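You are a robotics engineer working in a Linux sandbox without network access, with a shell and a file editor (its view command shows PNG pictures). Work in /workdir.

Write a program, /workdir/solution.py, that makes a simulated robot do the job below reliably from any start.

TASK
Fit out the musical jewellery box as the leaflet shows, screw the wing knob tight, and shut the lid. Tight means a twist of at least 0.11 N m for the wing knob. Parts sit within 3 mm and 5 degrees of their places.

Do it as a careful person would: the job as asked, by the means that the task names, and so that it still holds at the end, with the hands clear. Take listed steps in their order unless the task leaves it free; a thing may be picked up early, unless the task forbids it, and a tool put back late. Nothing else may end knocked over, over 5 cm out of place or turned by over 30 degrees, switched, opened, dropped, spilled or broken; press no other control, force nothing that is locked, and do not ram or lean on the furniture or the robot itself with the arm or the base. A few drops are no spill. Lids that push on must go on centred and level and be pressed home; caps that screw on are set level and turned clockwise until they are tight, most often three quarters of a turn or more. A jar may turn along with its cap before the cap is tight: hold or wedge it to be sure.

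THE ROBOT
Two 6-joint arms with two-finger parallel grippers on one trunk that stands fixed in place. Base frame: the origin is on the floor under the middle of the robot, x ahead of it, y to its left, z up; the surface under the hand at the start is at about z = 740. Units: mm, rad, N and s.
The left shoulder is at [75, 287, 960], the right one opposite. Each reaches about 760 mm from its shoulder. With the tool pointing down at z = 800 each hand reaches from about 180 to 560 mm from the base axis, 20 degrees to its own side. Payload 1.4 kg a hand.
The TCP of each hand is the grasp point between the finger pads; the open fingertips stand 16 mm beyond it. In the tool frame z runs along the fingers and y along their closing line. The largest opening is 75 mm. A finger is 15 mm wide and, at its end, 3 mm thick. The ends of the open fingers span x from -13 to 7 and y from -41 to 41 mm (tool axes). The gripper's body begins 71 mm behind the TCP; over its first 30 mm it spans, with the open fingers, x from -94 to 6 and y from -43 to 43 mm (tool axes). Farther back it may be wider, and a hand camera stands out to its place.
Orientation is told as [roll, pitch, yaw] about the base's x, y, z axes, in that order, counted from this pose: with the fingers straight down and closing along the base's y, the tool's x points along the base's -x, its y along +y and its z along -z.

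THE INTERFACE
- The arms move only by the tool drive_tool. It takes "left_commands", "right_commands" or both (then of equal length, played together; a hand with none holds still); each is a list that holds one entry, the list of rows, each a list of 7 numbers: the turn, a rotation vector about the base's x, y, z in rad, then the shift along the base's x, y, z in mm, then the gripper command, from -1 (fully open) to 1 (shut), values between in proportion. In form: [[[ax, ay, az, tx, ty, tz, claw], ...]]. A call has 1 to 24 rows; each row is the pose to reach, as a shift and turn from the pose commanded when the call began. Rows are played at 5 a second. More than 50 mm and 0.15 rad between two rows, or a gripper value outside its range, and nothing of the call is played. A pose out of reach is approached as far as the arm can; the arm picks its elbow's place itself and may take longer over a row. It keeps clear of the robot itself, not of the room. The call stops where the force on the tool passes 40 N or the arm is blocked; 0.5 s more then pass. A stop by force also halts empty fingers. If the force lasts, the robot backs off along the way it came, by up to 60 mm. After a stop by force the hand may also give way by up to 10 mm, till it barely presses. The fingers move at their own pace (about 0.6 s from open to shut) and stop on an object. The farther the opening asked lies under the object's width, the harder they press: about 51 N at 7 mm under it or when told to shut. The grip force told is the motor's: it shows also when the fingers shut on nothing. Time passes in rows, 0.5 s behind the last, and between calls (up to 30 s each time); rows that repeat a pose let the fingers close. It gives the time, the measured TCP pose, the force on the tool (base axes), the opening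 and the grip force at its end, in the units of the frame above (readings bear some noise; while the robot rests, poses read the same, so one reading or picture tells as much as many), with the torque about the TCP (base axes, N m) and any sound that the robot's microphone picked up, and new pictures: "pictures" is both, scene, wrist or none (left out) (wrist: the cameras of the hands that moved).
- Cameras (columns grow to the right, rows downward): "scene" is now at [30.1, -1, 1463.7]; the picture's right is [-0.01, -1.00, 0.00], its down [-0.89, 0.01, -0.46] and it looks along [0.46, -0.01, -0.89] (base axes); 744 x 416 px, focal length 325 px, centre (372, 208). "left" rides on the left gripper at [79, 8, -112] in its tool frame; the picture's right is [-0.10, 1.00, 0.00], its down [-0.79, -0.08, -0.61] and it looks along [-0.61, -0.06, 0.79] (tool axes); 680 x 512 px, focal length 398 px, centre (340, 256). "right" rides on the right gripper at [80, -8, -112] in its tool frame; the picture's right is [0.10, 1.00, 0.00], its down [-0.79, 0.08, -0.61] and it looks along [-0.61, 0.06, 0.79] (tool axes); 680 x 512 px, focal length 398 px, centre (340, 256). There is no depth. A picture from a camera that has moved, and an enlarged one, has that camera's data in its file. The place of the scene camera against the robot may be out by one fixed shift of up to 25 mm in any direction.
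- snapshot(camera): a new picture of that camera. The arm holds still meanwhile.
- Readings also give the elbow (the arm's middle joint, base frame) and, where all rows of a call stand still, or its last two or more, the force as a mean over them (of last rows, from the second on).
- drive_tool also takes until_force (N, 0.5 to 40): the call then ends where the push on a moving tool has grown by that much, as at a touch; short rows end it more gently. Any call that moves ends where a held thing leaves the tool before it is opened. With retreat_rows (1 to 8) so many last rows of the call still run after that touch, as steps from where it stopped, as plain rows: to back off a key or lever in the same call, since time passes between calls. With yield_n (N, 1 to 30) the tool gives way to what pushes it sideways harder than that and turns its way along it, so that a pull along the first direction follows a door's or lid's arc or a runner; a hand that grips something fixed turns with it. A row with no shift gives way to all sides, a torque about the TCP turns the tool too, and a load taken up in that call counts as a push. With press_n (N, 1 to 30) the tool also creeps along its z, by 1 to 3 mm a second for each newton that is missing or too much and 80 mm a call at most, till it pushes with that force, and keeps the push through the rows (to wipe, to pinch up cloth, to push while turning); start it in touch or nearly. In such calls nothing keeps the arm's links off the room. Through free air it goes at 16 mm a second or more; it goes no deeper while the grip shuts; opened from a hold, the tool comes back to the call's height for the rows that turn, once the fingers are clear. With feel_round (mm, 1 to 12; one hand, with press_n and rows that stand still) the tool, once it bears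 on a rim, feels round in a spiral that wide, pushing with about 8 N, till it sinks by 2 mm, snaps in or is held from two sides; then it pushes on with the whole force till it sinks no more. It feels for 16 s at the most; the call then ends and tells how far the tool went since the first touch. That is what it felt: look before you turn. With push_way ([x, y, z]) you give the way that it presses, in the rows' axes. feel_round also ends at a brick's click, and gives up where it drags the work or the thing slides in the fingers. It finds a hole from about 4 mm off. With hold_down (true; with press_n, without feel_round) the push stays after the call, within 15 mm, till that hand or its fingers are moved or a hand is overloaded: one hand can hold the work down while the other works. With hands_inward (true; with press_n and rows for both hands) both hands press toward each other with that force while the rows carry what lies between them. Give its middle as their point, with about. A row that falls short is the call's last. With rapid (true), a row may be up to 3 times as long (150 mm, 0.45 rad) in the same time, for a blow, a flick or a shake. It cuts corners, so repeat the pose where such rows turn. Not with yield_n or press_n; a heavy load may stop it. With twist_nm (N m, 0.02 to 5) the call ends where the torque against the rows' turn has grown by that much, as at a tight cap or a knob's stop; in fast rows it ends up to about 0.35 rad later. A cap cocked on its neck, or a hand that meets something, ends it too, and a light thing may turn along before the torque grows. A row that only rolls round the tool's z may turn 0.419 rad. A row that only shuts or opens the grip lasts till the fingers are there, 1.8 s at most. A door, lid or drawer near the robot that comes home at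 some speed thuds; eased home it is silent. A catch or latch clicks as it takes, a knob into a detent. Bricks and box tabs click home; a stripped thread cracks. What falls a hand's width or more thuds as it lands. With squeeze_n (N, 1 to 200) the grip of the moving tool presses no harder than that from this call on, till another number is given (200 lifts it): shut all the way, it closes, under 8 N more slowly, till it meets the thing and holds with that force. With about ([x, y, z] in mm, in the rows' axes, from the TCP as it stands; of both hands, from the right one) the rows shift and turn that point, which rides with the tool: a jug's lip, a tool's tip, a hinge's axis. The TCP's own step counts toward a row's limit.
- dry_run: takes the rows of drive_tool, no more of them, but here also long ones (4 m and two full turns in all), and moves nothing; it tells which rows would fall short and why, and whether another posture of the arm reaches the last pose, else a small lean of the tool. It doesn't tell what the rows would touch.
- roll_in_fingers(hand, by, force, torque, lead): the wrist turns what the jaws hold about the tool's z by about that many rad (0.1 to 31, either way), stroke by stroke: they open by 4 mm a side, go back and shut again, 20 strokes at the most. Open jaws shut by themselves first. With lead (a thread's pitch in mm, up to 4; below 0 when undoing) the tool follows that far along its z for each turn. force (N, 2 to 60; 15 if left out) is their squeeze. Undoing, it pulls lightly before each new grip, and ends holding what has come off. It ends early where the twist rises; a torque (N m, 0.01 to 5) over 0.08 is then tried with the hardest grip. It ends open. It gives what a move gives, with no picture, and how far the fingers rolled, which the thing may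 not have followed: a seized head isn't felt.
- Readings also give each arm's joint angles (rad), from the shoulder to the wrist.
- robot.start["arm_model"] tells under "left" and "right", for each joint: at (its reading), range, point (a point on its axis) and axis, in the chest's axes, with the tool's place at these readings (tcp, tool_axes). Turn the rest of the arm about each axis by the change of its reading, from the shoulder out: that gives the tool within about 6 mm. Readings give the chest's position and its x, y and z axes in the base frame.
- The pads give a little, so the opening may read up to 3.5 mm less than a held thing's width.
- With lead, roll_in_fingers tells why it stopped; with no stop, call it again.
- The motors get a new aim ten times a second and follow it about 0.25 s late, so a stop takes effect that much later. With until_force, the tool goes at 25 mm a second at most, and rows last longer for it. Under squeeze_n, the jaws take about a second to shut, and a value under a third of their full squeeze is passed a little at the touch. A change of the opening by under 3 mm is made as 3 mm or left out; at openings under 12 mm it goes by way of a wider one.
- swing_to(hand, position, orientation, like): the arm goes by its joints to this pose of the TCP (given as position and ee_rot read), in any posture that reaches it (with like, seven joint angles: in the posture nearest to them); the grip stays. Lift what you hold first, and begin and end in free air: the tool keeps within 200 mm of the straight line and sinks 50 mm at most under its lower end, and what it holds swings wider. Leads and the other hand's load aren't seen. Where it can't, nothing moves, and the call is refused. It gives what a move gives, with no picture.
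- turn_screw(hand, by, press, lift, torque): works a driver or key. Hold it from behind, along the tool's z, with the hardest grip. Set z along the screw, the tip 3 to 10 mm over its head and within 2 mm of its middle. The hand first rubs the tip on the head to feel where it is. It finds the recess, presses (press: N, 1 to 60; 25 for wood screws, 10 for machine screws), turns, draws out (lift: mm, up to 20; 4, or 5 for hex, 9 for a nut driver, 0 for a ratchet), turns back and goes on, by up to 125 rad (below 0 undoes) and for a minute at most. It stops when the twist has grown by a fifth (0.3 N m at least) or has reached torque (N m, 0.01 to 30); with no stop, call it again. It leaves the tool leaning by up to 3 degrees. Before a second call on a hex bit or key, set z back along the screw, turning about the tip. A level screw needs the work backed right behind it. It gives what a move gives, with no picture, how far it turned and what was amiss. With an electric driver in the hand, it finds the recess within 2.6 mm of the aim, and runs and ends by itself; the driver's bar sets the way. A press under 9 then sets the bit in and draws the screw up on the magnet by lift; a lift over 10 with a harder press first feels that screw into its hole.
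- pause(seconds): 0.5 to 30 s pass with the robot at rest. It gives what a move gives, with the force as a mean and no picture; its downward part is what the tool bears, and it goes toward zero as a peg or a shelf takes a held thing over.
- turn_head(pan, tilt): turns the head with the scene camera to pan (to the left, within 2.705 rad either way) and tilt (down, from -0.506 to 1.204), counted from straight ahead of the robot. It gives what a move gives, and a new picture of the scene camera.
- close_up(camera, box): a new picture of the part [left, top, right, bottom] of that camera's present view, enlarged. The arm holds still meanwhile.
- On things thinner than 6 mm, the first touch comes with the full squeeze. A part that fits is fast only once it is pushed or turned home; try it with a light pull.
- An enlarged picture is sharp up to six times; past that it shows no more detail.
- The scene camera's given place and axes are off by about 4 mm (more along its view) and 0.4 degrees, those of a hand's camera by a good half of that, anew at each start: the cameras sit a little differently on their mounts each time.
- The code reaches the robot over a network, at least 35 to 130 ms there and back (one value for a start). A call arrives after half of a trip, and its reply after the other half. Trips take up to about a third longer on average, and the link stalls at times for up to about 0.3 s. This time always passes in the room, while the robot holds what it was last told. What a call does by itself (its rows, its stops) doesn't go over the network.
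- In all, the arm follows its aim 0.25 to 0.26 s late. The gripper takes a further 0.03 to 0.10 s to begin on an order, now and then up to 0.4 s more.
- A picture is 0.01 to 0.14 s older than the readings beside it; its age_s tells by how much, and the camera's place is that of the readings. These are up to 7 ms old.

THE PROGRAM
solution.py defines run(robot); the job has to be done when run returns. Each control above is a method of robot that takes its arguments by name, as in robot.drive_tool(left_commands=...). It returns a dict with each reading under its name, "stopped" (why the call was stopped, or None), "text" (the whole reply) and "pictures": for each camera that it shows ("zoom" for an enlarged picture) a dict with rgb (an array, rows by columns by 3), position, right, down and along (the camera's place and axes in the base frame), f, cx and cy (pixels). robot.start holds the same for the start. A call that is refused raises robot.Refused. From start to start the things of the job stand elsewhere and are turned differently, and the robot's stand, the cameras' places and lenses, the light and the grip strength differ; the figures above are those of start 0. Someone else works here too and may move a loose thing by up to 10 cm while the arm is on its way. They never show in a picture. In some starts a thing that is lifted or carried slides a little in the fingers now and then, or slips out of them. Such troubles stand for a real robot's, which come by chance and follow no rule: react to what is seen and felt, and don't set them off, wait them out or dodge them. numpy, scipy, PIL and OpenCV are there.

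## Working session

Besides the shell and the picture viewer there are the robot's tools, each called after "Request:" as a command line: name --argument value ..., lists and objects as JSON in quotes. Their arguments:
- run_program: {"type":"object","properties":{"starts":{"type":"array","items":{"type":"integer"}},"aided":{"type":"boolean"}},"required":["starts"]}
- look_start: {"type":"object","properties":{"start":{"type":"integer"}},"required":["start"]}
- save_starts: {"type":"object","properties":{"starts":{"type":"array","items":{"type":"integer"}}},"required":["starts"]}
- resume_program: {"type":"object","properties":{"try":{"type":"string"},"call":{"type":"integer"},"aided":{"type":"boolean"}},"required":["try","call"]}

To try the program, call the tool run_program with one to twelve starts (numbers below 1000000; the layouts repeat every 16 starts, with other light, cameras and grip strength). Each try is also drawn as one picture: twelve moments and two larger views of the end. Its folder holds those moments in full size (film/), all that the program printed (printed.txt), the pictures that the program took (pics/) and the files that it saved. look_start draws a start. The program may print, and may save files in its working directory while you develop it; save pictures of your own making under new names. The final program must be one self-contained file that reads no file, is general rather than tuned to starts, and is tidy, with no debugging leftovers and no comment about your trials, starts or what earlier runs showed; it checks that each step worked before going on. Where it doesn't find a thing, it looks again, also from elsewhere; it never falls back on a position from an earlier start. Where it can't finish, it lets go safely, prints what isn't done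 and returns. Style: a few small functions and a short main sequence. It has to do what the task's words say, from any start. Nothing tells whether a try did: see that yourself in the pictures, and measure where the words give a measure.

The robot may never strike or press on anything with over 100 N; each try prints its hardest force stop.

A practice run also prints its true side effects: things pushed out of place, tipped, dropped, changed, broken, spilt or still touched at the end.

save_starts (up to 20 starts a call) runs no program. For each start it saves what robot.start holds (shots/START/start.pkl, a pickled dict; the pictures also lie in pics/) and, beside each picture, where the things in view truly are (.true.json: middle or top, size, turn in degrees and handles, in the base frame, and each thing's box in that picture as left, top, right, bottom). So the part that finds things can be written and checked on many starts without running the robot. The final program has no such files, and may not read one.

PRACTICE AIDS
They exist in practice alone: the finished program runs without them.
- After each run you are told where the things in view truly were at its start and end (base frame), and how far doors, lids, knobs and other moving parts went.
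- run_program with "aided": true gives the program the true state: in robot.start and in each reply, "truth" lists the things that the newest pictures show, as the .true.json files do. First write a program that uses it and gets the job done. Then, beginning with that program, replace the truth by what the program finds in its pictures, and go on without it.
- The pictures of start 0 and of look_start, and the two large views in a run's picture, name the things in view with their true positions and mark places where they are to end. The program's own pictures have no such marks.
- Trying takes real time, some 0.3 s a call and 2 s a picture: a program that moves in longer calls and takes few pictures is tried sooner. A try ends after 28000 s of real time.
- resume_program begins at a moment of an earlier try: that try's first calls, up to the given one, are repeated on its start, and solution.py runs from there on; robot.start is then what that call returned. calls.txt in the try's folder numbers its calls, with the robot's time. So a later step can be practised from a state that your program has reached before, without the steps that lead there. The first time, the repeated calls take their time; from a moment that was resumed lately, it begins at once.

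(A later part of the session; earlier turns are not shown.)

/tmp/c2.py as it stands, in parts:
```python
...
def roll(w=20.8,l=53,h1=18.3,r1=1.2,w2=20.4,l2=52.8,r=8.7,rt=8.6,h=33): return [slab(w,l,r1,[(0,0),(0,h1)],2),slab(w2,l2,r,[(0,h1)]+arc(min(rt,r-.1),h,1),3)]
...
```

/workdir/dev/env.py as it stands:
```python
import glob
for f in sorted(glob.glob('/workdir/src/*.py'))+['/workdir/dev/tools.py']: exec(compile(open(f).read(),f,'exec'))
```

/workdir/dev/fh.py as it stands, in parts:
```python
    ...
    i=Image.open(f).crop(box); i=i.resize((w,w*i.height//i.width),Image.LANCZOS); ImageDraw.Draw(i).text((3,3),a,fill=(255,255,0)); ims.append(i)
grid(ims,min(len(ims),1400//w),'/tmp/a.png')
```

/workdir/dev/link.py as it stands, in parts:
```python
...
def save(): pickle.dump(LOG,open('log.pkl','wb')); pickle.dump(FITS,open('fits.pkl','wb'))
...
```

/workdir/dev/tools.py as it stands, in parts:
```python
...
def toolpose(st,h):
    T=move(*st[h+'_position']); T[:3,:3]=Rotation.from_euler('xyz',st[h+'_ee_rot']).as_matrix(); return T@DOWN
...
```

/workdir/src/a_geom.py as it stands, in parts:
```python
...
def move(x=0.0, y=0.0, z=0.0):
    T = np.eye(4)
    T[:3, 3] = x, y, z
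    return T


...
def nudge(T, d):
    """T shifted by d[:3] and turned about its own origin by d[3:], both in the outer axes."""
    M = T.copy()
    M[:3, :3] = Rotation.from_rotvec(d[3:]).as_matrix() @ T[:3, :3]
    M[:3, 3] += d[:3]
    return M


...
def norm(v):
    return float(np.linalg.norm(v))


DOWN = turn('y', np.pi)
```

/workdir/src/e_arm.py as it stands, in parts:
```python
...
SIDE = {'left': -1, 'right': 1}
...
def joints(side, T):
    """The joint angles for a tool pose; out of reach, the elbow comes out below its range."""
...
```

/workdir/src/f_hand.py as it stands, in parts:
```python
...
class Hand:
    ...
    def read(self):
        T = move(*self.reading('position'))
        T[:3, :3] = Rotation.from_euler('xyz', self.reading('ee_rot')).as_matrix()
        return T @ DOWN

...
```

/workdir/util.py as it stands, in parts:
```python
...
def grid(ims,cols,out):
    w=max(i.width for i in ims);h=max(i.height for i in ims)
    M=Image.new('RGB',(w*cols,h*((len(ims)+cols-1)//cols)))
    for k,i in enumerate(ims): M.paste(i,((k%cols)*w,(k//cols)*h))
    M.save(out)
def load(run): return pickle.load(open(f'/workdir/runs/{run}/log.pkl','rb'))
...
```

```bash
cd /workdir && cat > /tmp/l.py <<'E'
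import sys,pickle
exec(open('/workdir/dev/env.py').read())
np.set_printoptions(suppress=True,linewidth=200,precision=3)
L=pickle.load(open('/workdir/runs/%s/log.pkl'%sys.argv[1],'rb')); side=sys.argv[2]
for i in range(int(sys.argv[3]),int(sys.argv[4])):
    e=L[i]; r=e['r']
    if side+'_position' not in r or e['name']!='drive_tool': print(i+1,e['name']); continue
    T=move(*r[side+'_position']); T[:3,:3]=Rotation.from_euler('xyz',r[side+'_ee_rot']).as_matrix(); T=T@DOWN
    rows=e['kw'].get(side+'_commands',[[]])[0]
    print(i+1,len(rows),np.array(r[side+'_position']),joints(side,T),r[side+'_contact_force'],r[side+'_finger_gap'],np.array(rows[0][:6]).round(2) if rows else '')
E
cp /tmp/l.py dev/l.py; python3 dev/l.py 050_start136 left 1146 1165; python3 dev/l.py 050_start136 left 953 972
```

```text
1147 4 [239.2  -6.8 821.5] [ 1.052  0.639  1.627  0.897  1.546 -0.172] [-1.5, 2.5, 0.3] 43.2 [-0.03 -0.03  0.01  2.63 -7.99  3.18]
1148 snapshot
1149 2 [236.3  -4.4 814.4] [ 1.053  0.637  1.662  0.862  1.541 -0.174] [0.9, -2.6, -0.5] 43.2 [ -0.03   0.01  -0.02  -3.85   0.1  -10.44]
1150 2 [234.   -0.6 808.7] [ 1.053  0.637  1.689  0.84   1.54  -0.172] [1.3, -3.6, -1.1] 43.2 [ -0.08   0.01   0.04   3.61 -14.58  -2.82]
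1151 2 [235.3  -2.6 813.4] [ 1.052  0.604  1.716  0.81   1.538 -0.173] [1.0, 0.3, 0.4] 43.2 [ -0.12  -0.02   0.01  10.46 -23.1   18.24]
1152 2 [232.2   2.  806.6] [ 1.052  0.604  1.749  0.783  1.536 -0.171] [1.6, -2.8, -1.3] 43.2 [ -0.08   0.     0.03   3.1  -21.22  -3.49]
1153 2 [231.4   3.1 807.8] [ 1.052  0.579  1.781  0.754  1.536 -0.173] [0.8, -1.7, 0.0] 43.2 [ -0.11  -0.02  -0.     7.21 -25.1   13.91]
1154 2 [230.    5.4 806.5] [ 1.053  0.564  1.81   0.73   1.536 -0.172] [0.9, -2.9, -0.4] 43.2 [ -0.12  -0.07  -0.    14.54 -25.78  20.08]
1155 2 [229.1   7.  805.3] [ 1.052  0.553  1.833  0.709  1.535 -0.173] [1.1, -2.0, -0.1] 43.2 [ -0.11  -0.06   0.    14.41 -25.42  18.34]
1156 2 [230.3   6.2 806.6] [ 1.05   0.539  1.847  0.691  1.535 -0.174] [1.2, -1.9, -0.6] 43.2 [ -0.11  -0.06   0.    15.49 -27.13  19.44]
1157 2 [228.7   7.9 802.7] [ 1.052  0.539  1.866  0.67   1.535 -0.173] [1.0, -3.5, -1.1] 43.2 [ -0.1   -0.05   0.04  14.81 -27.63  13.06]
1158 2 [228.5  10.8 800.8] [ 1.048  0.522  1.9    0.637  1.535 -0.175] [1.2, -2.3, -0.2] 43.2 [ -0.11  -0.06   0.04  13.72 -28.27  19.25]
1159 2 [227.6  11.2 799.1] [ 1.049  0.507  1.932  0.6    1.533 -0.173] [0.4, -2.1, 1.5] 43.2 [ -0.12  -0.06   0.02   8.64 -30.23  21.43]
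1160 2 [229.7  12.2 797.5] [ 1.043  0.5    1.95   0.575  1.533 -0.183] [1.0, -2.0, -0.5] 43.2 [ -0.11  -0.06  -0.02   9.57 -30.42  21.65]
1161 6 [231.   12.9 794. ] [ 1.04   0.5    1.965  0.549  1.534 -0.192] [-0.4, -0.8, 0.7] 43.2 [-0.   -0.   -0.    1.32  2.34 -4.57]
1162 12 [238.9  -9.  793.4] [ 1.051  0.695  1.657  0.81   1.536 -0.171] [-0.7, 3.8, 1.4] 43.2 [-0.   -0.01  0.    0.71 -6.56  2.02]
1163 1 [235.2  -1.2 788.2] [ 1.049  0.696  1.684  0.803  1.535 -0.173] [2.6, -1.2, -0.9] 43.2 [-0.02 -0.02 -0.01  1.06  5.14  3.93]
1164 snapshot
1165 1 [232.1   5.5 783.7] [ 1.047  0.695  1.712  0.791  1.536 -0.175] [1.6, -3.2, -0.8] 43.2 [ 0.02  0.01  0.   -3.7   7.8  -5.2 ]
954 snapshot
955 4 [495.4  83.3 777.1] [0.436 1.051 1.041 0.915 1.628 0.53 ] [-5.6, 2.0, 0.7] 74.9 [-0.03 -0.03  0.01  6.14 -6.18  6.84]
956 2 [497.7  84.  773.6] [0.433 1.049 1.059 0.886 1.63  0.532] [3.5, -1.6, -0.4] 74.9 [ -0.03  -0.01   0.    -0.69  -9.52 -11.  ]
957 2 [491.4  85.7 768.3] [0.435 1.046 1.087 0.878 1.629 0.528] [3.6, -2.2, -0.3] 74.9 [ -0.03   0.04  -0.01 -14.03 -25.98 -16.54]
958 3 [491.4  83.  774.3] [0.44  1.018 1.115 0.857 1.627 0.527] [2.1, -1.6, -0.2] 74.9 [ -0.09  -0.08   0.    10.01 -33.44  32.03]
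959 2 [493.4  85.9 772. ] [0.432 1.017 1.128 0.838 1.626 0.528] [2.5, -0.8, -0.9] 74.9 [-0.06 -0.02  0.06 12.29 -5.12 -9.65]
960 2 [487.5  83.9 766.5] [0.441 1.017 1.151 0.826 1.626 0.53 ] [4.3, -1.8, -0.6] 74.9 [ -0.04  -0.06   0.     7.42 -31.58   9.25]
961 2 [489.1  86.4 766.3] [0.435 1.01  1.165 0.811 1.627 0.533] [2.9, -0.7, 0.3] 74.9 [-0.06 -0.1   0.06 26.39 -6.89 26.54]
962 2 [485.7  86.  764.5] [0.438 1.001 1.19  0.796 1.626 0.536] [3.4, -1.6, 0.1] 74.9 [ -0.07  -0.06   0.02   8.06 -20.91  22.59]
963 2 [484.5  87.1 763.2] [0.437 0.987 1.223 0.767 1.626 0.532] [1.6, -1.1, -0.7] 74.9 [ -0.06  -0.11  -0.01  24.19 -16.18  33.61]
964 3 [491.   84.1 771.7] [0.437 0.961 1.238 0.738 1.626 0.533] [0.1, 0.3, 0.1] 74.9 [ -0.07  -0.12   0.04  28.45 -14.36  34.43]
965 2 [487.7  85.3 767.6] [0.438 0.962 1.254 0.729 1.626 0.535] [3.6, -1.4, -0.1] 74.9 [-0.03 -0.05  0.04 16.94 -9.53 -4.17]
966 2 [485.5  86.9 765.6] [0.437 0.956 1.274 0.716 1.626 0.532] [2.7, -1.4, -1.4] 74.9 [ -0.05  -0.09   0.03  23.32 -15.76  26.25]
967 2 [486.2  86.6 765.9] [0.437 0.952 1.281 0.707 1.626 0.532] [3.1, -1.0, -0.2] 74.9 [ -0.06  -0.11   0.04  28.42 -14.45  31.12]
968 1 [482.1  88.7 762.8] [0.437 0.951 1.296 0.705 1.626 0.527] [2.7, -1.2, -0.6] 74.9 [-0.   -0.01 -0.    0.7  -0.3   0.3 ]
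969 1 [482.6  88.8 762.9] [0.437 0.951 1.295 0.703 1.63  0.527] [2.0, -2.1, 1.5] 47.2 [0. 0. 0. 0. 0. 0.]
970 1 [483.2  88.7 763.5] [0.436 0.949 1.296 0.701 1.628 0.527] [3.3, -2.6, 2.4] 43.9 [0. 0. 0. 0. 0. 0.]
971 1 [483.2  88.7 763.5] [0.436 0.949 1.296 0.701 1.628 0.527] [3.4, -1.9, 0.1] 43.9 [0. 0. 0. 0. 0. 0.]
972 5 [484.2  88.9 773.7] [0.436 0.928 1.294 0.718 1.629 0.521] [3.3, -1.5, -3.0] 43.9 [-0.   -0.01 -0.    1.83 -0.16 11.34]
```

```bash
cd /workdir && cat > dev/aims.py <<'E'
"""aims(run) -> per side list of (call, aim path in joints, q before, q after, gap, note)"""
import sys,pickle,glob
exec(open('/workdir/dev/env.py').read())
def aims(run):
    L=pickle.load(open(run+'/log.pkl','rb')); out={}
    for side in SIDE:
        aim=None; prev=None; rec=[]
        for i,e in enumerate(L):
            r=e['r']
            if side+'_position' not in r: continue
            now=toolpose(r,side); rows=e['kw'].get(side+'_commands',[None])[0]
            if rows and e['name']=='drive_tool' and prev is not None:
                d=[np.roll(np.array(x[:6]),3) for x in rows]
                if aim is None and len(rows)==2 and norm(d[0]-d[1])>3 and norm(d[1][:3])<15 and L[i+1]['name']=='drive_tool':
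                    aim=nudge(prev,-d[1])
                if aim is not None:
                    path=[aim]+[nudge(aim,x) for x in d]; aim=path[-1]
                    rec.append((i+1,np.array([joints(side,T) for T in path]),joints(side,prev),joints(side,now),r[side+'_finger_gap'],bool(r['stopped']),np.array(r[side+'_contact_force']),np.array(r[side+'_torque'])))
                    if r['stopped'] or any('out of reach' in k for k in r): aim=now
            if e['name']=='swing_to' and e['kw']['hand']==side: aim=prev
            prev=now
        out[side]=rec
    return out
if __name__=='__main__':
    D={run:aims(run) for a in sys.argv[1:] for run in sorted(glob.glob('/workdir/runs/%s_*'%a))}
    pickle.dump(D,open('/tmp/aims.pkl','wb'))
E
python3 dev/aims.py 046 047 049 050 && python3 - <<'E'
import pickle,numpy as np
np.set_printoptions(suppress=True,linewidth=200,precision=0)
D=pickle.load(open('/tmp/aims.pkl','rb'))
for run,d in D.items():
  for side,rec in d.items():
    up=[[] for _ in range(6)]; dn=[[] for _ in range(6)]
    for n,P,q0,q1,gap,st,F,Tq in rec:
        if len(P)<5 or st or np.abs(P[-1]-P[-2]).max()>1e-4: continue
        for j in range(6):
            s=P[-2,j]-P[-4,j]
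            if abs(q1[j]-q0[j])>0.03 and abs(s)>0.004 and np.sign(s)==np.sign(q1[j]-q0[j]): (up if s>0 else dn)[j].append(q1[j]-P[-1,j])
    if min(map(len,up+dn))<2: continue
    u=np.array([np.median(x) for x in up]); v=np.array([np.median(x) for x in dn])
    print(run[-12:],side[0],'bias',1000*(u+v)/2,'slack',1000*(v-u)/2,'mad',np.array([1000*np.median(abs(np.r_[np.array(a)-np.median(a),np.array(b)-np.median(b)])) for a,b in zip(up,dn)]))
E
```

```text
/046_start64 l bias [ 1. -3.  4.  1.  0. -1.] slack [ 6. 19. 18. 14. 14. 15.] mad [2. 3. 3. 3. 2. 3.]
/046_start64 r bias [2. 2. 0. 4. 1. 1.] slack [ 7. 17. 15. 17. 13. 12.] mad [2. 7. 4. 4. 1. 2.]
/046_start65 l bias [ 0.  1. -1.  8.  9.  2.] slack [ 4. 22. 18. 18. 19. 12.] mad [2. 3. 3. 3. 2. 3.]
/046_start65 r bias [-0.  1.  3.  1.  0. -2.] slack [ 6. 22. 15. 13. 13. 17.] mad [2. 3. 3. 4. 2. 4.]
/046_start67 r bias [ 4.  2. -3.  4.  2.  3.] slack [ 4. 19. 13. 15. 13. 13.] mad [4. 4. 5. 4. 4. 7.]
/046_start69 r bias [2. 2. 3. 2. 2. 0.] slack [ 8. 20. 17. 14. 14. 13.] mad [2. 4. 4. 4. 2. 4.]
/046_start72 r bias [ 1. -1.  2.  3.  2. -2.] slack [ 5. 17. 15. 14.  9. 15.] mad [2. 4. 3. 2. 2. 3.]
/046_start77 l bias [ 1. -5.  6. -1. -2. -1.] slack [ 4. 18. 17. 14. 10. 15.] mad [2. 3. 4. 3. 1. 2.]
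/046_start77 r bias [-0.  1.  3.  2. -0. -2.] slack [ 6. 20. 14. 15. 10. 13.] mad [1. 3. 3. 3. 0. 2.]
/047_start81 r bias [ 0.  1.  4.  2. -1. -1.] slack [ 5. 22. 15. 14. 10. 15.] mad [2. 3. 4. 3. 6. 2.]
/047_start88 r bias [ 2.  1.  3. -4.  4. -2.] slack [ 5. 21. 16. 11. 17. 16.] mad [3. 6. 4. 4. 2. 2.]
049_start108 l bias [ 1.  2.  2. 11. 15.  3.] slack [ 6. 28. 14. 21. 22. 16.] mad [1. 3. 2. 5. 5. 1.]
049_start108 r bias [-0.  3.  3.  1. -0. -3.] slack [ 7. 22. 16. 13. 11. 17.] mad [2. 5. 4. 3. 2. 4.]
049_start110 l bias [ 0.  0.  5.  1. 11. -1.] slack [ 6. 24. 17. 16. 25. 14.] mad [1. 6. 3. 5. 4. 3.]
049_start110 r bias [-2.  1.  6. -0. -1. -3.] slack [ 5. 23. 17. 12. 14. 15.] mad [3. 5. 5. 4. 2. 4.]
049_start111 l bias [-0.  0.  4.  4.  1. -1.] slack [ 6. 23. 17. 17. 18. 13.] mad [1. 4. 7. 7. 3. 3.]
049_start111 r bias [ 1.  2.  2.  3.  0. -2.] slack [ 7. 23. 17. 14. 14. 17.] mad [3. 4. 5. 4. 2. 4.]
049_start114 l bias [-1.  2.  1.  3.  2. -5.] slack [ 7. 23. 15. 13. 16.  8.] mad [3. 6. 5. 4. 4. 4.]
049_start114 r bias [ 1.  1.  3.  1. -1.  1.] slack [ 5. 22. 16. 14. 11. 15.] mad [2. 5. 4. 3. 1. 3.]
049_start118 l bias [ 1.  3.  5. -1.  5. -2.] slack [ 5. 23. 15. 15. 16. 13.] mad [1. 7. 2. 4. 2. 2.]
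049_start118 r bias [-1.  0.  3.  2. -0. -2.] slack [ 5. 23. 16. 15. 16. 16.] mad [2. 5. 5. 4. 4. 4.]
049_start119 l bias [1. 1. 3. 3. 2. 0.] slack [ 4. 24. 14. 12. 13. 15.] mad [3. 4. 5. 3. 4. 3.]
049_start119 r bias [-0. -0. -1.  6.  1. -4.] slack [ 6. 22. 15. 14. 12. 15.] mad [2. 5. 6. 5. 4. 3.]
050_start128 l bias [-1.  2. 11. -2.  0. -2.] slack [ 5. 24. 18. 13. 18. 14.] mad [1. 6. 4. 3. 3. 4.]
050_start128 r bias [ 0.  2.  3.  2. -1. -4.] slack [ 6. 21. 16. 14. 12. 12.] mad [2. 4. 4. 3. 3. 3.]
050_start129 l bias [-1. -1.  5.  7.  3. -2.] slack [ 4. 26. 16. 19. 17. 13.] mad [1. 4. 4. 6. 3. 4.]
050_start129 r bias [ 1.  2.  2.  1.  0. -0.] slack [ 5. 21. 14. 13. 12. 17.] mad [2. 4. 4. 3. 3. 4.]
050_start131 l bias [ 0.  1.  7. -1.  6. -1.] slack [ 8. 23. 18. 17. 20. 11.] mad [1. 6. 3. 5. 2. 1.]
050_start131 r bias [ 1.  1.  0.  4. -1. -1.] slack [ 7. 19. 16. 14. 13. 14.] mad [2. 4. 3. 3. 1. 4.]
050_start132 l bias [ 0.  1.  7. -2. -3. -0.] slack [ 4. 25. 16. 15. 13. 18.] mad [2. 4. 5. 4. 3. 4.]
050_start132 r bias [ 3.  1.  1.  2. -1. -2.] slack [ 9. 16. 17. 15. 13. 10.] mad [3. 7. 4. 5. 2. 2.]
050_start133 r bias [ 0. -2.  6.  1.  0. -0.] slack [ 6. 24. 15. 11. 13. 14.] mad [2. 6. 5. 3. 4. 3.]
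050_start136 l bias [ -4.  -6.  12.  -2.   4. -10.] slack [ 3. 25. 21. 13. 16. 17.] mad [ 3.  7. 11.  8.  3.  6.]
050_start136 r bias [ 1. -0.  4.  0.  6. -0.] slack [ 6. 23. 14. 15. 15. 13.] mad [2. 6. 3. 3. 2. 2.]
050_start137 r bias [ 1. -4.  5.  0. -1.  1.] slack [ 7. 18. 16. 12. 13.  9.] mad [2. 5. 3. 2. 2. 3.]
050_start138 l bias [ 1. -1.  4.  0.  2.  1.] slack [ 7. 20. 14. 13. 14. 11.] mad [1. 4. 3. 3. 3. 4.]
050_start138 r bias [-2. -4.  6.  0.  1. -8.] slack [ 7. 21. 15. 14. 14. 14.] mad [3. 6. 7. 6. 4. 9.]
050_start139 l bias [ 1.  3.  5.  2. -4. -0.] slack [ 2. 28. 18. 12. 10. 16.] mad [1. 3. 6. 4. 2. 2.]
050_start141 l bias [ 1. -6.  6. -1. -2. -2.] slack [ 6. 16. 17. 15. 11. 11.] mad [1. 3. 3. 3. 1. 2.]
050_start141 r bias [ 0. -0.  3. -0.  0. -3.] slack [ 4. 20. 15. 14. 10. 14.] mad [2. 4. 3. 3. 2. 3.]
```

```bash
cd /workdir && python3 - <<'E'
import pickle,numpy as np
import matplotlib; matplotlib.use('Agg'); import matplotlib.pyplot as plt
D=pickle.load(open('/tmp/aims.pkl','rb'))
sel=[('050_start136','left'),('050_start136','right'),('050_start138','right'),('050_start133','right'),('050_start132','left'),('050_start128','left')]
f,ax=plt.subplots(len(sel),4,figsize=(15,11))
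for a,(run,side) in zip(ax,sel):
    rec=D['/workdir/runs/'+run][side]
    n=np.array([r[0] for r in rec]); e=np.array([r[3]-r[1][-1] for r in rec])*1000; k=np.array([len(r[1]) for r in rec])
    for b,j in zip(a,(1,2,3,5)):
        b.scatter(n,e[:,j],c=np.where(k>3,'b','r'),s=5); b.set_ylim(-45,45); b.grid(); b.set_title(f'{run[-3:]} {side} j{j}',fontsize=8)
plt.tight_layout(); plt.savefig('/tmp/a.png',dpi=90)
E
```

```text
Traceback (most recent call last):
  File "<stdin>", line 2, in <module>
ModuleNotFoundError: No module named 'matplotlib'
```

```bash
cd /workdir && cat > dev/plot.py <<'E'
from PIL import Image, ImageDraw
import numpy as np
def scatter(panels,cols,w=350,h=170,path='/tmp/a.png'):
    """panels: (title,[(x,y,colour)],(ymin,ymax))"""
    im=Image.new('RGB',(w*cols,h*-(-len(panels)//cols)),'white'); d=ImageDraw.Draw(im)
    for k,(t,S,(a,b)) in enumerate(panels):
        X,Y=k%cols*w,k//cols*h; xs=np.concatenate([s[0] for s in S]); x0,x1=xs.min(),xs.max()+1e-9
        d.rectangle([X,Y,X+w-1,Y+h-1],outline='black')
        for g in np.linspace(a,b,9): yy=Y+h-(g-a)/(b-a)*h; d.line([X,yy,X+w,yy],fill=(120,120,120) if abs(g)<1e-9 else (225,225,225))
        for x,y,c in S:
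            for u,v in zip(x,y):
                u=X+4+(u-x0)/(x1-x0)*(w-8); v=Y+h-(np.clip(v,a,b)-a)/(b-a)*h; d.ellipse([u-1,v-1,u+1,v+1],fill=c)
        d.text((X+3,Y+2),f'{t} x {x0:.2f}..{x1:.2f} y {a}..{b}',fill='black')
    im.save(path)
E
python3 - <<'E'
import pickle,numpy as np,sys
sys.path.insert(0,'/workdir/dev'); from plot import scatter
D=pickle.load(open('/tmp/aims.pkl','rb'))
sel=[('050_start136','left'),('050_start136','right'),('050_start138','right'),('050_start133','right'),('050_start132','left'),('050_start128','left')]
P=[]
for run,side in sel:
    rec=D['/workdir/runs/'+run][side]
    n=np.array([r[0] for r in rec]); e=np.array([r[3]-r[1][-1] for r in rec])*1000; k=np.array([len(r[1]) for r in rec])>3
    for j in (1,2,3,5): P.append((f'{run[-3:]} {side} j{j}',[(n[k],e[k,j],'blue'),(n[~k],e[~k,j],'red')],(-40,40)))
scatter(P,4)
E
```

```text
(no output)
```

View /tmp/a.png

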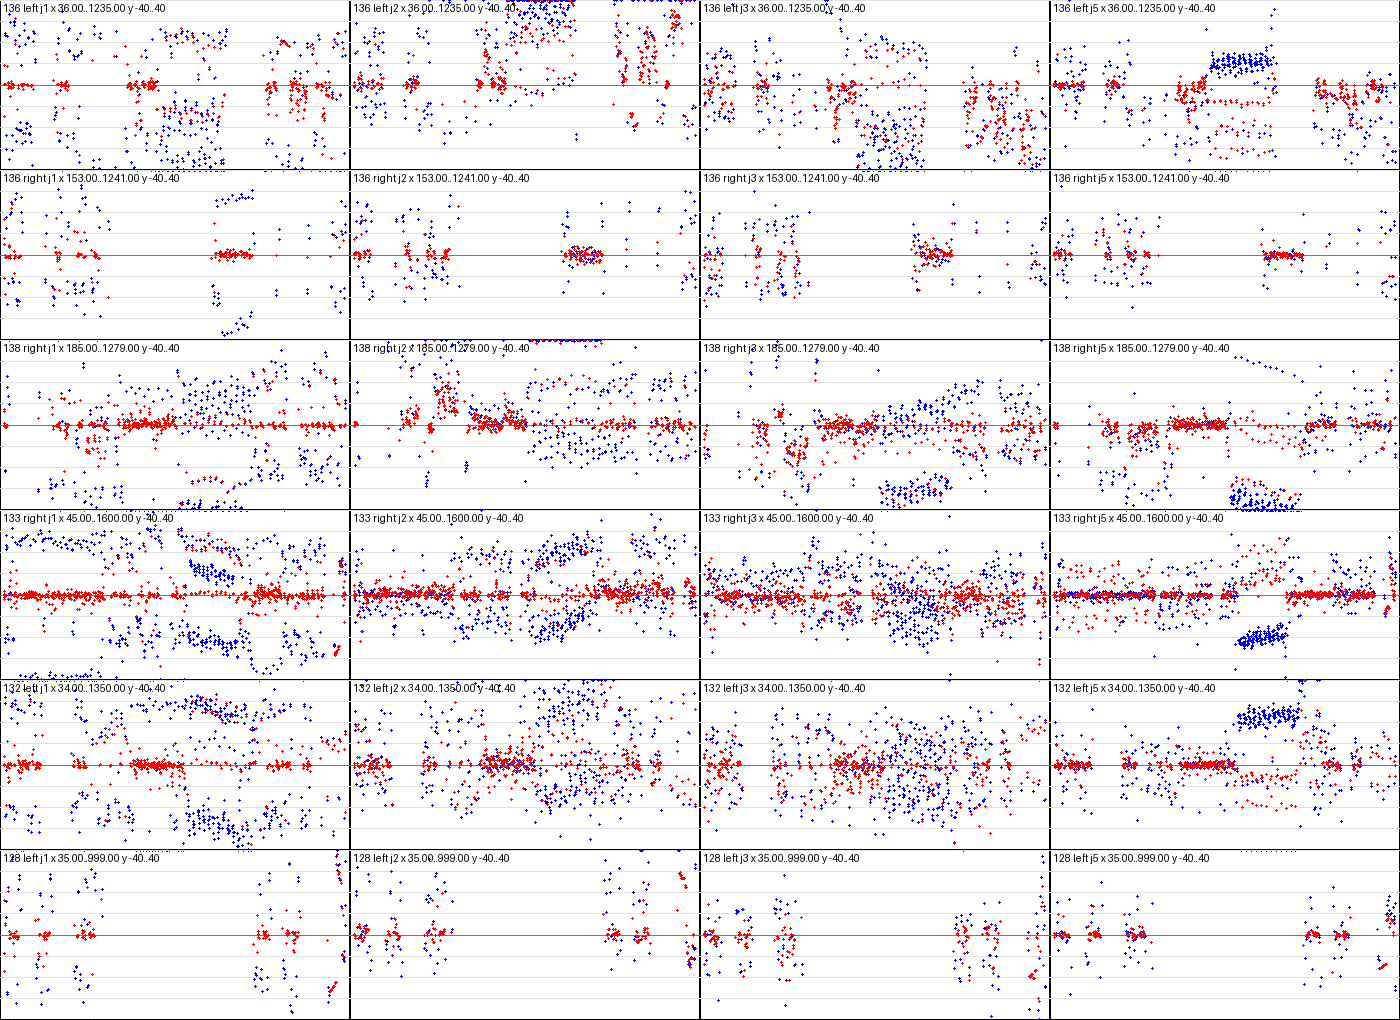

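```bash
cd /workdir && python3 - <<'E'
import pickle,numpy as np
np.set_printoptions(suppress=True,linewidth=200,precision=0)
D=pickle.load(open('/tmp/aims.pkl','rb'))
for run,d in D.items():
    L=pickle.load(open(run+'/log.pkl','rb'))
    ev=[(i+1,e['name'] if e['name']=='swing_to' else 'stop',e['kw'].get('hand') or [k for k in e['kw'] if 'comm' in k][0][:-9]) for i,e in enumerate(L) if e['name']=='swing_to' or e['r'].get('stopped') or any('out of reach' in k for k in e['r'])]
    if not ev: continue
    print(run[-12:],' '.join('%d:%s%s'%(n,w[:2],s[0].upper()) for n,w,s in ev))
    cuts=[0]+[n for n,_,_ in ev]+[9999]
    for side,rec in d.items():
        o=[]
        for a,b in zip(cuts,cuts[1:]):
            e=[r[3]-r[1][-1] for r in rec if a<r[0]<b and len(r[1])==3 and abs(r[1][-1]-r[2]).max()<1e-3]
            if len(e)>3: o.append('%d-%d %s'%(a,b,np.median(e,axis=0)*1000))
        print('    ',side[0],' '.join(o))
E
python3 - <<'E'
import pickle
L=pickle.load(open('/workdir/runs/050_start136/log.pkl','rb'))
print(L[330]['kw']); print(L[330]['r']['text'][:900])
print([ (i+1,e['r']['text'][:200]) for i,e in enumerate(L) if e['name']=='swing_to'][:1])
E
```

```text
/046_start65 564:stR 575:stR 579:stR 604:stR 637:swR 959:stL 962:swL
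     l 0-564 [ 1. -0.  0. -1. -0. -1.] 637-959 [ 0.  0.  0. -0.  0.  0.]
     r 0-564 [ 0. -0.  0. -4.  0.  0.] 637-959 [-0. -0.  0. -4.  0. -0.]
/046_start67 150:stR 154:swR 234:stL 237:swL
     l 
     r 0-150 [-0. -0.  1. -5. -0. -0.] 237-9999 [ 4.  3. -2.  3.  2.  2.]
/046_start69 349:stR 352:swR 360:stR 362:stR 365:swR 902:stR 906:swR 908:stR 912:swR 914:stR 918:swR 920:stR 924:swR 926:stR 930:swR 932:stR 936:swR
     l 
     r 0-349 [ 0. -0.  1. -2.  0. -0.] 365-902 [ 1. -0.  0. -5. -0.  0.]
/046_start72 672:stL 675:stL 677:stL 678:stL 679:stL 682:swL
     l 0-672 [-0. -0.  0. -4. -0. -0.]
     r 0-672 [ 0. -1. -0. -7.  1.  1.]
/047_start80 58:stL 62:swL
     l 0-58 [ 2. -1.  2. -5. -0.  0.]
     r 
/047_start88 412:stR 416:swR 424:stR 428:swR 436:stR 440:swR 448:stR 452:swR 460:stR 464:swR
     l 0-412 [-0. -0.  1. -1. -0.  0.]
     r 0-412 [ 2. -0.  0.  0.  0. -0.]
049_start108 897:stR 911:swR
     l 0-897 [-0.  0.  0. -7.  0. -0.] 911-9999 [-1.  0.  0. -0.  1.  0.]
     r 0-897 [ 0. -0.  0. -2. -0. -0.] 911-9999 [-0. -0. -1. -6.  0.  0.]
049_start111 705:stR 724:swR
     l 0-705 [-0. -0.  1. -2.  0.  0.] 724-9999 [-0.  0.  0.  1. -0. -0.]
     r 0-705 [ 0.  0.  0. -2.  0. -0.] 724-9999 [ 0. -0.  1. -3.  0. -0.]
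049_start114 658:stR 678:swR 736:stR 740:swR 954:stR 970:swR
     l 0-658 [ 0.  0.  0. -1.  0.  0.] 678-736 [ 0.  0. -0. -2.  0.  0.] 970-9999 [ 3.  0.  1. -2.  2.  1.]
     r 0-658 [-0. -0.  0. -4. -0. -0.] 740-954 [ 0. -0.  1. -2. -1.  0.] 970-9999 [-0.  0. -0. -2.  0.  0.]
049_start118 858:stR 865:swR
     l 0-858 [ 0. -0.  1. -4. -0.  0.] 865-9999 [ 2.  0. -0. -2.  0.  0.]
     r 0-858 [ 0.  0.  0. -2. -0.  0.] 865-9999 [-0. -1.  3. -4.  0. -0.]
049_start119 959:stR 966:swR 1148:stR 1155:swR
     l 0-959 [-0. -0.  0. -0. -0.  0.] 966-1148 [ 3.  1.  1. -2.  1.  1.]
     r 0-959 [-0. -1.  1. -3.  0. -0.] 966-1148 [ 0.  0.  1. -3.  0.  0.]
050_start128 603:stR 635:swR
     l 0-603 [-0. -0.  1. -2. -0. -0.] 635-9999 [-0. -0.  0. -0.  1. -0.]
     r 0-603 [-0. -0.  0. -3. -0. -0.] 635-9999 [-0.  1.  0. -6. -1.  0.]
050_start129 967:stR 974:swR
     l 0-967 [ 0.  1. -0. -7.  0. -0.]
     r 0-967 [ 0. -0.  0. -1. -0.  0.] 974-9999 [-1.  0.  0. -3. -0. -0.]
050_start132 980:stL 1007:swL
     l 0-980 [ 0.  0.  0. -1.  0. -0.] 1007-9999 [ 0.  0.  0. -1.  0.  0.]
     r 0-980 [ 0. -0.  0. -1.  0. -0.] 1007-9999 [ 0.  0.  1. -4.  0.  0.]
050_start133 625:stR 628:swR 848:stR 853:swR 1521:stL 1524:swL
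     l 628-848 [-0.  0. -1. -3. -0.  0.] 853-1521 [  0.  22. -72.  81.  -5.  -4.]
     r 0-625 [ 0. -0.  0. -1.  0. -0.] 628-848 [ 0.  0. -0. -6.  0.  0.] 853-1521 [ 0.  0.  1. -1.  0.  0.] 1524-9999 [ 0. -0.  1. -3.  0.  0.]
050_start136 332:stR 335:swR
     l 0-332 [ 0.  0.  0. -2. -1.  0.] 335-9999 [-0. -1.  5. -8. -0. -2.]
     r 0-332 [-0.  1.  1. -6. -0.  1.] 335-9999 [-0.  0.  0. -0. -0.  0.]
050_start137 97:stR 100:swR
     l 0-97 [ 0. -0.  0. -1.  0.  0.]
     r 0-97 [-0. -1.  0. -0. -0. -0.]
050_start138 272:stL 276:swL 976:stR 984:swR
     l 0-272 [-0. -1.  1. -2.  0.  0.] 276-976 [-1. -2.  0. -7. -0. -0.] 984-9999 [ 1. -0. -0. -2. -0. -0.]
     r 0-272 [-1.  1. -0. -7. -0. -0.] 276-976 [-0. -0.  2. -2. -0. -0.] 984-9999 [ 0. -0.  0. -3. -0.  0.]
050_start141 300:stL 303:swL 815:stR 818:swR
     l 0-300 [-0.  1.  1. -9. -0. -0.]
     r 0-300 [ 0. -0.  0. -6.  0. -0.] 303-815 [ 0. -0.  0. -1. -0. -0.]
{'right_commands': [[[0.0, 0.0, 0.0, 0.0, 0.0, 0.0, 1.0]]], 'squeeze_n': 30}
time: 574.3
left_position: [197.3, 504.6, 976.7]
left_ee_rot: [-0.059, -0.41, 0.958]
left_contact_force: [0.9, 1.2, -0.1]
left_mean force: [0.77, 1.17, 0.37]
left_torque: [0.02, 0.0, 0.0]
left_finger_gap: 74.9
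left_finger_force: 0.0
left_joint angles: [-1.026, -0.309, 0.0, 2.108, 0.937, 1.485, -0.063]
left_elbow: [29.0, 248.0, 1211.1]
right_position: [203.1, 132.1, 767.5]
right_ee_rot: [0.385, -0.639, 1.81]
right_contact_force: [1.0, -0.5, 3.2]
right_mean force: [-0.13, -0.96, 1.17]
right_torque: [-0.05, -0.03, 0.0]
right_finger_gap: 8.9
right_finger_force: 29.7
right_joint angles: [1.065, 0.876, 0.0, 1.518, 0.546, 0.862, -0.799]
right_elbow: [168.1, -105.0, 1129.1]
right joints allow a turn about the tool's z of: [2.967, -0.349]
chest position: [-0.0, 0.1, 960.1]
chest axes: [[1.0, 0.0, 0.0], [0.0, 1.0, 0.0], [0.0, 0.0, 1.0]]
head pan, tilt: [0.002, 1.0]
[(335, 'time: 579.8\nleft_position: [197.2, 504.6, 976.6]\nleft_ee_rot: [-0.057, -0.409, 0.957]\nleft_contact_force: [-0.4, 0.1, -0.2]\nleft_torque: [0.01, 0.01, -0.02]\nleft_finger_gap: 74.9\nleft_finger_force: 0.')]
```

```bash
cd /workdir && python3 - <<'E'
import pickle,numpy as np,glob
np.set_printoptions(suppress=True,linewidth=200,precision=1)
for run in ['050_start136','050_start138','050_start133','050_start132','049_start114','049_start119']:
    L=pickle.load(open('runs/'+run+'/log.pkl','rb'))
    for i,e in enumerate(L):
        if e['name']=='swing_to' or e['r'].get('stopped'):
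            s=e['kw'].get('hand') or [k for k in e['kw'] if 'comm' in k][0][:-9]; o='left' if s=='right' else 'right'
            pr=[x['r'] for x in L[max(0,i-8):i] if o+'_torque' in x['r']][-3:]; nx=[x['r'] for x in L[i:i+4] if o+'_torque' in x['r']][:3]
            f=lambda R:'%s %s'%(np.mean([r[o+'_contact_force'] for r in R],0),np.mean([r[o+'_torque'] for r in R],0)*100)
            print(run[-3:],i+1,e['name'][:5],s[0],f(pr),'->',f(nx),np.array(nx[-1][o+'_position'])-pr[-1][o+'_position'])
E
```

```text
136 332 drive r [ 0.7  0.9 -0. ] [ 5.   0.7 -0.7] -> [-0.   0.7  0.4] [1.7 1.  1. ] [-0.1  0.1 -0.1]
136 335 swing r [-0.   0.7  0.4] [1.7 1.  1. ] -> [-0.   0.6  0. ] [ 1.3  1.3 -1.3] [ 0.  -0.1  0. ]
138 272 drive l [ 0.6 -0.7 -0.2] [-2.3  4.7  0.3] -> [-0.2 -0.1 -0.1] [-2.3  1.  -0.3] [0.  0.1 0. ]
138 276 swing l [-0.4 -0.1 -0.2] [0.3 0.7 1. ] -> [-0.3 -0.2  0. ] [-0.3  2.  -0.3] [0. 0. 0.]
138 976 drive r [-0.2  0.1 -0.2] [ 0.3 -0.7  0.7] -> [ 0.   0.3 -0.2] [-0.7 -1.7  0. ] [-0.1  0.   0. ]
138 984 swing r [ 0.3  0.  -0.2] [ 1.  -0.3  2. ] -> [0.  0.4 0.2] [-2.3 -1.  -1.3] [0. 0. 0.]
133 625 drive r [0.4 0.6 0.2] [-1.3  2.3  3. ] -> [ 0.6  0.1 -0.1] [-1.7  2.7  0. ] [ 0.   0.  -0.1]
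133 628 swing r [ 0.6  0.1 -0.1] [-1.7  2.7  0. ] -> [ 0.2  0.  -0.3] [-0.7  0.7  1. ] [0. 0. 0.]
133 848 drive r [1.1 1.5 1.2] [-7.7 -2.3 -2. ] -> [0.4 0.5 0.2] [-2.7  0.7  1.3] [ 0.4 -0.4 -0.2]
133 853 swing r [ 0.2  0.1 -0.1] [0.7 0.3 1.7] -> [ 0.3 -0.2 -0. ] [-1.3  1.7  0.3] [0.  0.1 0. ]
133 1524 swing l [ 1.4 -1.3  1.1] [-2.   0.7 -0.7] -> [ 1.4 -0.5  0.2] [-2.3 -0.3 -3. ] [-0.2  0.2 -0.2]
132 980 drive l [0.3 0.2 0.3] [ 0.7  0.3 -1.3] -> [0.6 0.3 0.4] [0.7 1.3 1.3] [-0.1  0.   0. ]
132 1007 swing l [ 0.5  0.2 -0.1] [-1.7  0.7  0.3] -> [-0.2  0.2  0.1] [ 2.  -1.7 -3. ] [0. 0. 0.]
114 658 drive r [ 0.   0.2 -0.4] [-2.   0.  -0.3] -> [ 0.1 -0.1 -0.4] [ 0.3  1.  -1.7] [0. 0. 0.]
114 678 swing r [-0.1 -0.1  0.3] [-0.3 -0.3  1.3] -> [-0.4 -0.6  0.5] [0.3 2.  0. ] [0. 0. 0.]
114 736 drive r [1.2 1.9 1.7] [ 3.3  1.3 -3.3] -> [ 0.2  0.8 -0.1] [ 1.3 -1.  -0.7] [ 0.   0.  -0.2]
114 740 swing r [ 0.2  0.8 -0.1] [ 1.3 -1.  -0.7] -> [-0.3  0.1 -0.2] [-1.7  0.7  2.3] [-0.1  0.   0. ]
114 954 drive r [0.4 0.3 0. ] [0.3 0.3 2. ] -> [ 0.1  0.  -0. ] [ 1.  -1.   0.3] [ 0.  -0.1  0. ]
114 970 swing r [ 0.3 -0.1  0. ] [ 0.  -1.   0.7] -> [-0.3  0.   0.4] [ 0.7  0.7 -0.3] [0. 0. 0.]
119 959 drive r [0.2 0.3 0. ] [0.  0.  1.3] -> [ 0.6 -0.2  0.2] [-1.   0.  -1.7] [ 0.1 -0.1  0. ]
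119 966 swing r [ 0.4 -0.3 -0.1] [0.3 0.7 1. ] -> [0.2 0.3 0. ] [ 0.  -1.7 -0.7] [0. 0. 0.]
119 1148 drive r [ 0.4  0.4 -1.3] [ 4.  -1.3 -2.3] -> [-0.3 -0.2 -0.5] [ 1.5  0.5 -1.5] [ 0.4 -0.1  0.1]
119 1155 swing r [-0.   0.1 -0.1] [-1.  -1.3  2. ] -> [-0.  -0.3 -0.2] [ 0.7 -1.  -0.7] [-0.1  0.   0. ]
```

```bash
cd /workdir && cat > solution.py <<'E'
def run(robot):
    def f(tag):
        r=robot.pause(seconds=2); print(tag,r['left_position'],r['left_contact_force'],r['left_torque']); return r
    f('start')
    robot.drive_tool(left_commands=[[[0,0,0,10*k,0,6*k,-1] for k in (1,2,3,3)]]); r=f('moved')
    robot.swing_to(hand='right',position=r['right_position'],orientation=r['right_ee_rot']); f('swing')
    robot.drive_tool(left_commands=[[[0,0,0,0,0,0,-1]]*2]); f('zero')
    robot.drive_tool(left_commands=[[[0,0,0,10*k,0,6*k,-1] for k in (1,2,3,3)]]); r=f('moved')
    r=robot.drive_tool(right_commands=[[[0,0,0,45*k,0,0,-1] for k in range(1,12)]]); print(r['stopped'],[k for k in r if 'reach' in k]); f('short')
    robot.drive_tool(left_commands=[[[0,0,0,0,0,0,-1]]*2]); f('zero')
    robot.drive_tool(right_commands=[[[0,0,0,-30*k,0,0,-1] for k in range(1,6)]]); f('back')
E
```

```text
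(no output)
```

Request:
run_program --starts '[0]'

```text
start 0: the program ran to its end; ended at 28 s after 15 calls; force stops 0; side effects: none; picture: runs/051_start0/film.png
truly, at the start (base frame, mm): jewellery box middle [440.0, -55.0, 757.0], turned -90.0 degrees; long divider middle [332.0, 202.0, 761.0], turned 15.0 degrees; short divider middle [344.0, 158.0, 761.0], turned 15.0 degrees; short divider middle [355.0, 115.0, 761.0], turned 15.0 degrees; music movement middle [434.0, -292.0, 757.0], turned 152.0 degrees; movement cover middle [355.0, 349.0, 756.0], turned -22.0 degrees; ring roll middle [604.0, -331.0, 757.0], turned -26.0 degrees; ring roll middle [295.0, -402.0, 757.0], turned -42.0 degrees; ring roll middle [615.0, -398.0, 757.0], turned -105.0 degrees; watch pillow middle [287.0, -101.0, 757.0], turned -46.0 degrees; watch pillow middle [425.0, -212.0, 757.0], turned 14.0 degrees; earring pad middle [579.0, -244.0, 755.0], turned -44.0 degrees; divider rack middle [344.0, 158.0, 748.0], turned -75.0 degrees; jewellery box glass lid middle [575.0, -55.0, 753.0], turned to 180.0 degrees (shut 0.0, open 180.0); parts rest middle [378.0, 339.0, 747.0], turned -22.0 degrees
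truly, at the end (base frame, mm): jewellery box middle [440.0, -55.0, 757.0], turned -90.0 degrees; long divider middle [332.0, 202.0, 761.0], turned 15.0 degrees; short divider middle [344.0, 158.0, 761.0], turned 15.0 degrees; short divider middle [355.0, 115.0, 761.0], turned 15.0 degrees; music movement middle [434.0, -292.0, 757.0], turned 152.0 degrees; movement cover middle [355.0, 349.0, 756.0], turned -22.0 degrees; ring roll middle [604.0, -331.0, 757.0], turned -26.0 degrees; ring roll middle [295.0, -402.0, 757.0], turned -42.0 degrees; ring roll middle [615.0, -398.0, 757.0], turned -105.0 degrees; watch pillow middle [287.0, -101.0, 757.0], turned -46.0 degrees; watch pillow middle [425.0, -212.0, 757.0], turned 14.0 degrees; earring pad middle [579.0, -244.0, 755.0], turned -44.0 degrees; divider rack middle [344.0, 158.0, 748.0], turned -75.0 degrees; jewellery box glass lid middle [575.0, -55.0, 753.0], turned to 180.0 degrees (shut 0.0, open 180.0); parts rest middle [378.0, 339.0, 747.0], turned -22.0 degrees
truly, parts that move: jewellery box glass lid turns from 0 (shut) to 180 (open) degrees: 180 at the start, 180 to 180 on the way, 180 at the end
start [259.6, 91.1, 1010.7] [0.5, -0.6, 0.0] [0.03, -0.03, -0.04]
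moved [283.1, 91.4, 1025.3] [-4.1, 2.1, -2.0] [-0.03, -0.03, 0.03]
swing [283.4, 91.3, 1025.5] [-3.2, 2.1, -1.0] [-0.03, -0.04, 0.06]
zero [283.9, 91.2, 1025.5] [-2.8, 1.9, -2.5] [-0.02, -0.01, 0.07]
moved [284.6, 91.7, 1025.8] [-3.0, 1.2, -2.3] [-0.02, -0.03, 0.03]
None ['right hand out of reach, approached as far as the arm can']
short [284.9, 91.7, 1026.0] [-3.2, 1.9, -2.2] [0.02, -0.01, 0.01]
zero [285.0, 91.7, 1025.9] [-2.3, 2.1, -3.0] [-0.03, -0.03, 0.1]
back [285.4, 91.6, 1026.1] [-3.1, 1.9, -1.4] [0.0, -0.01, 0.04]
```

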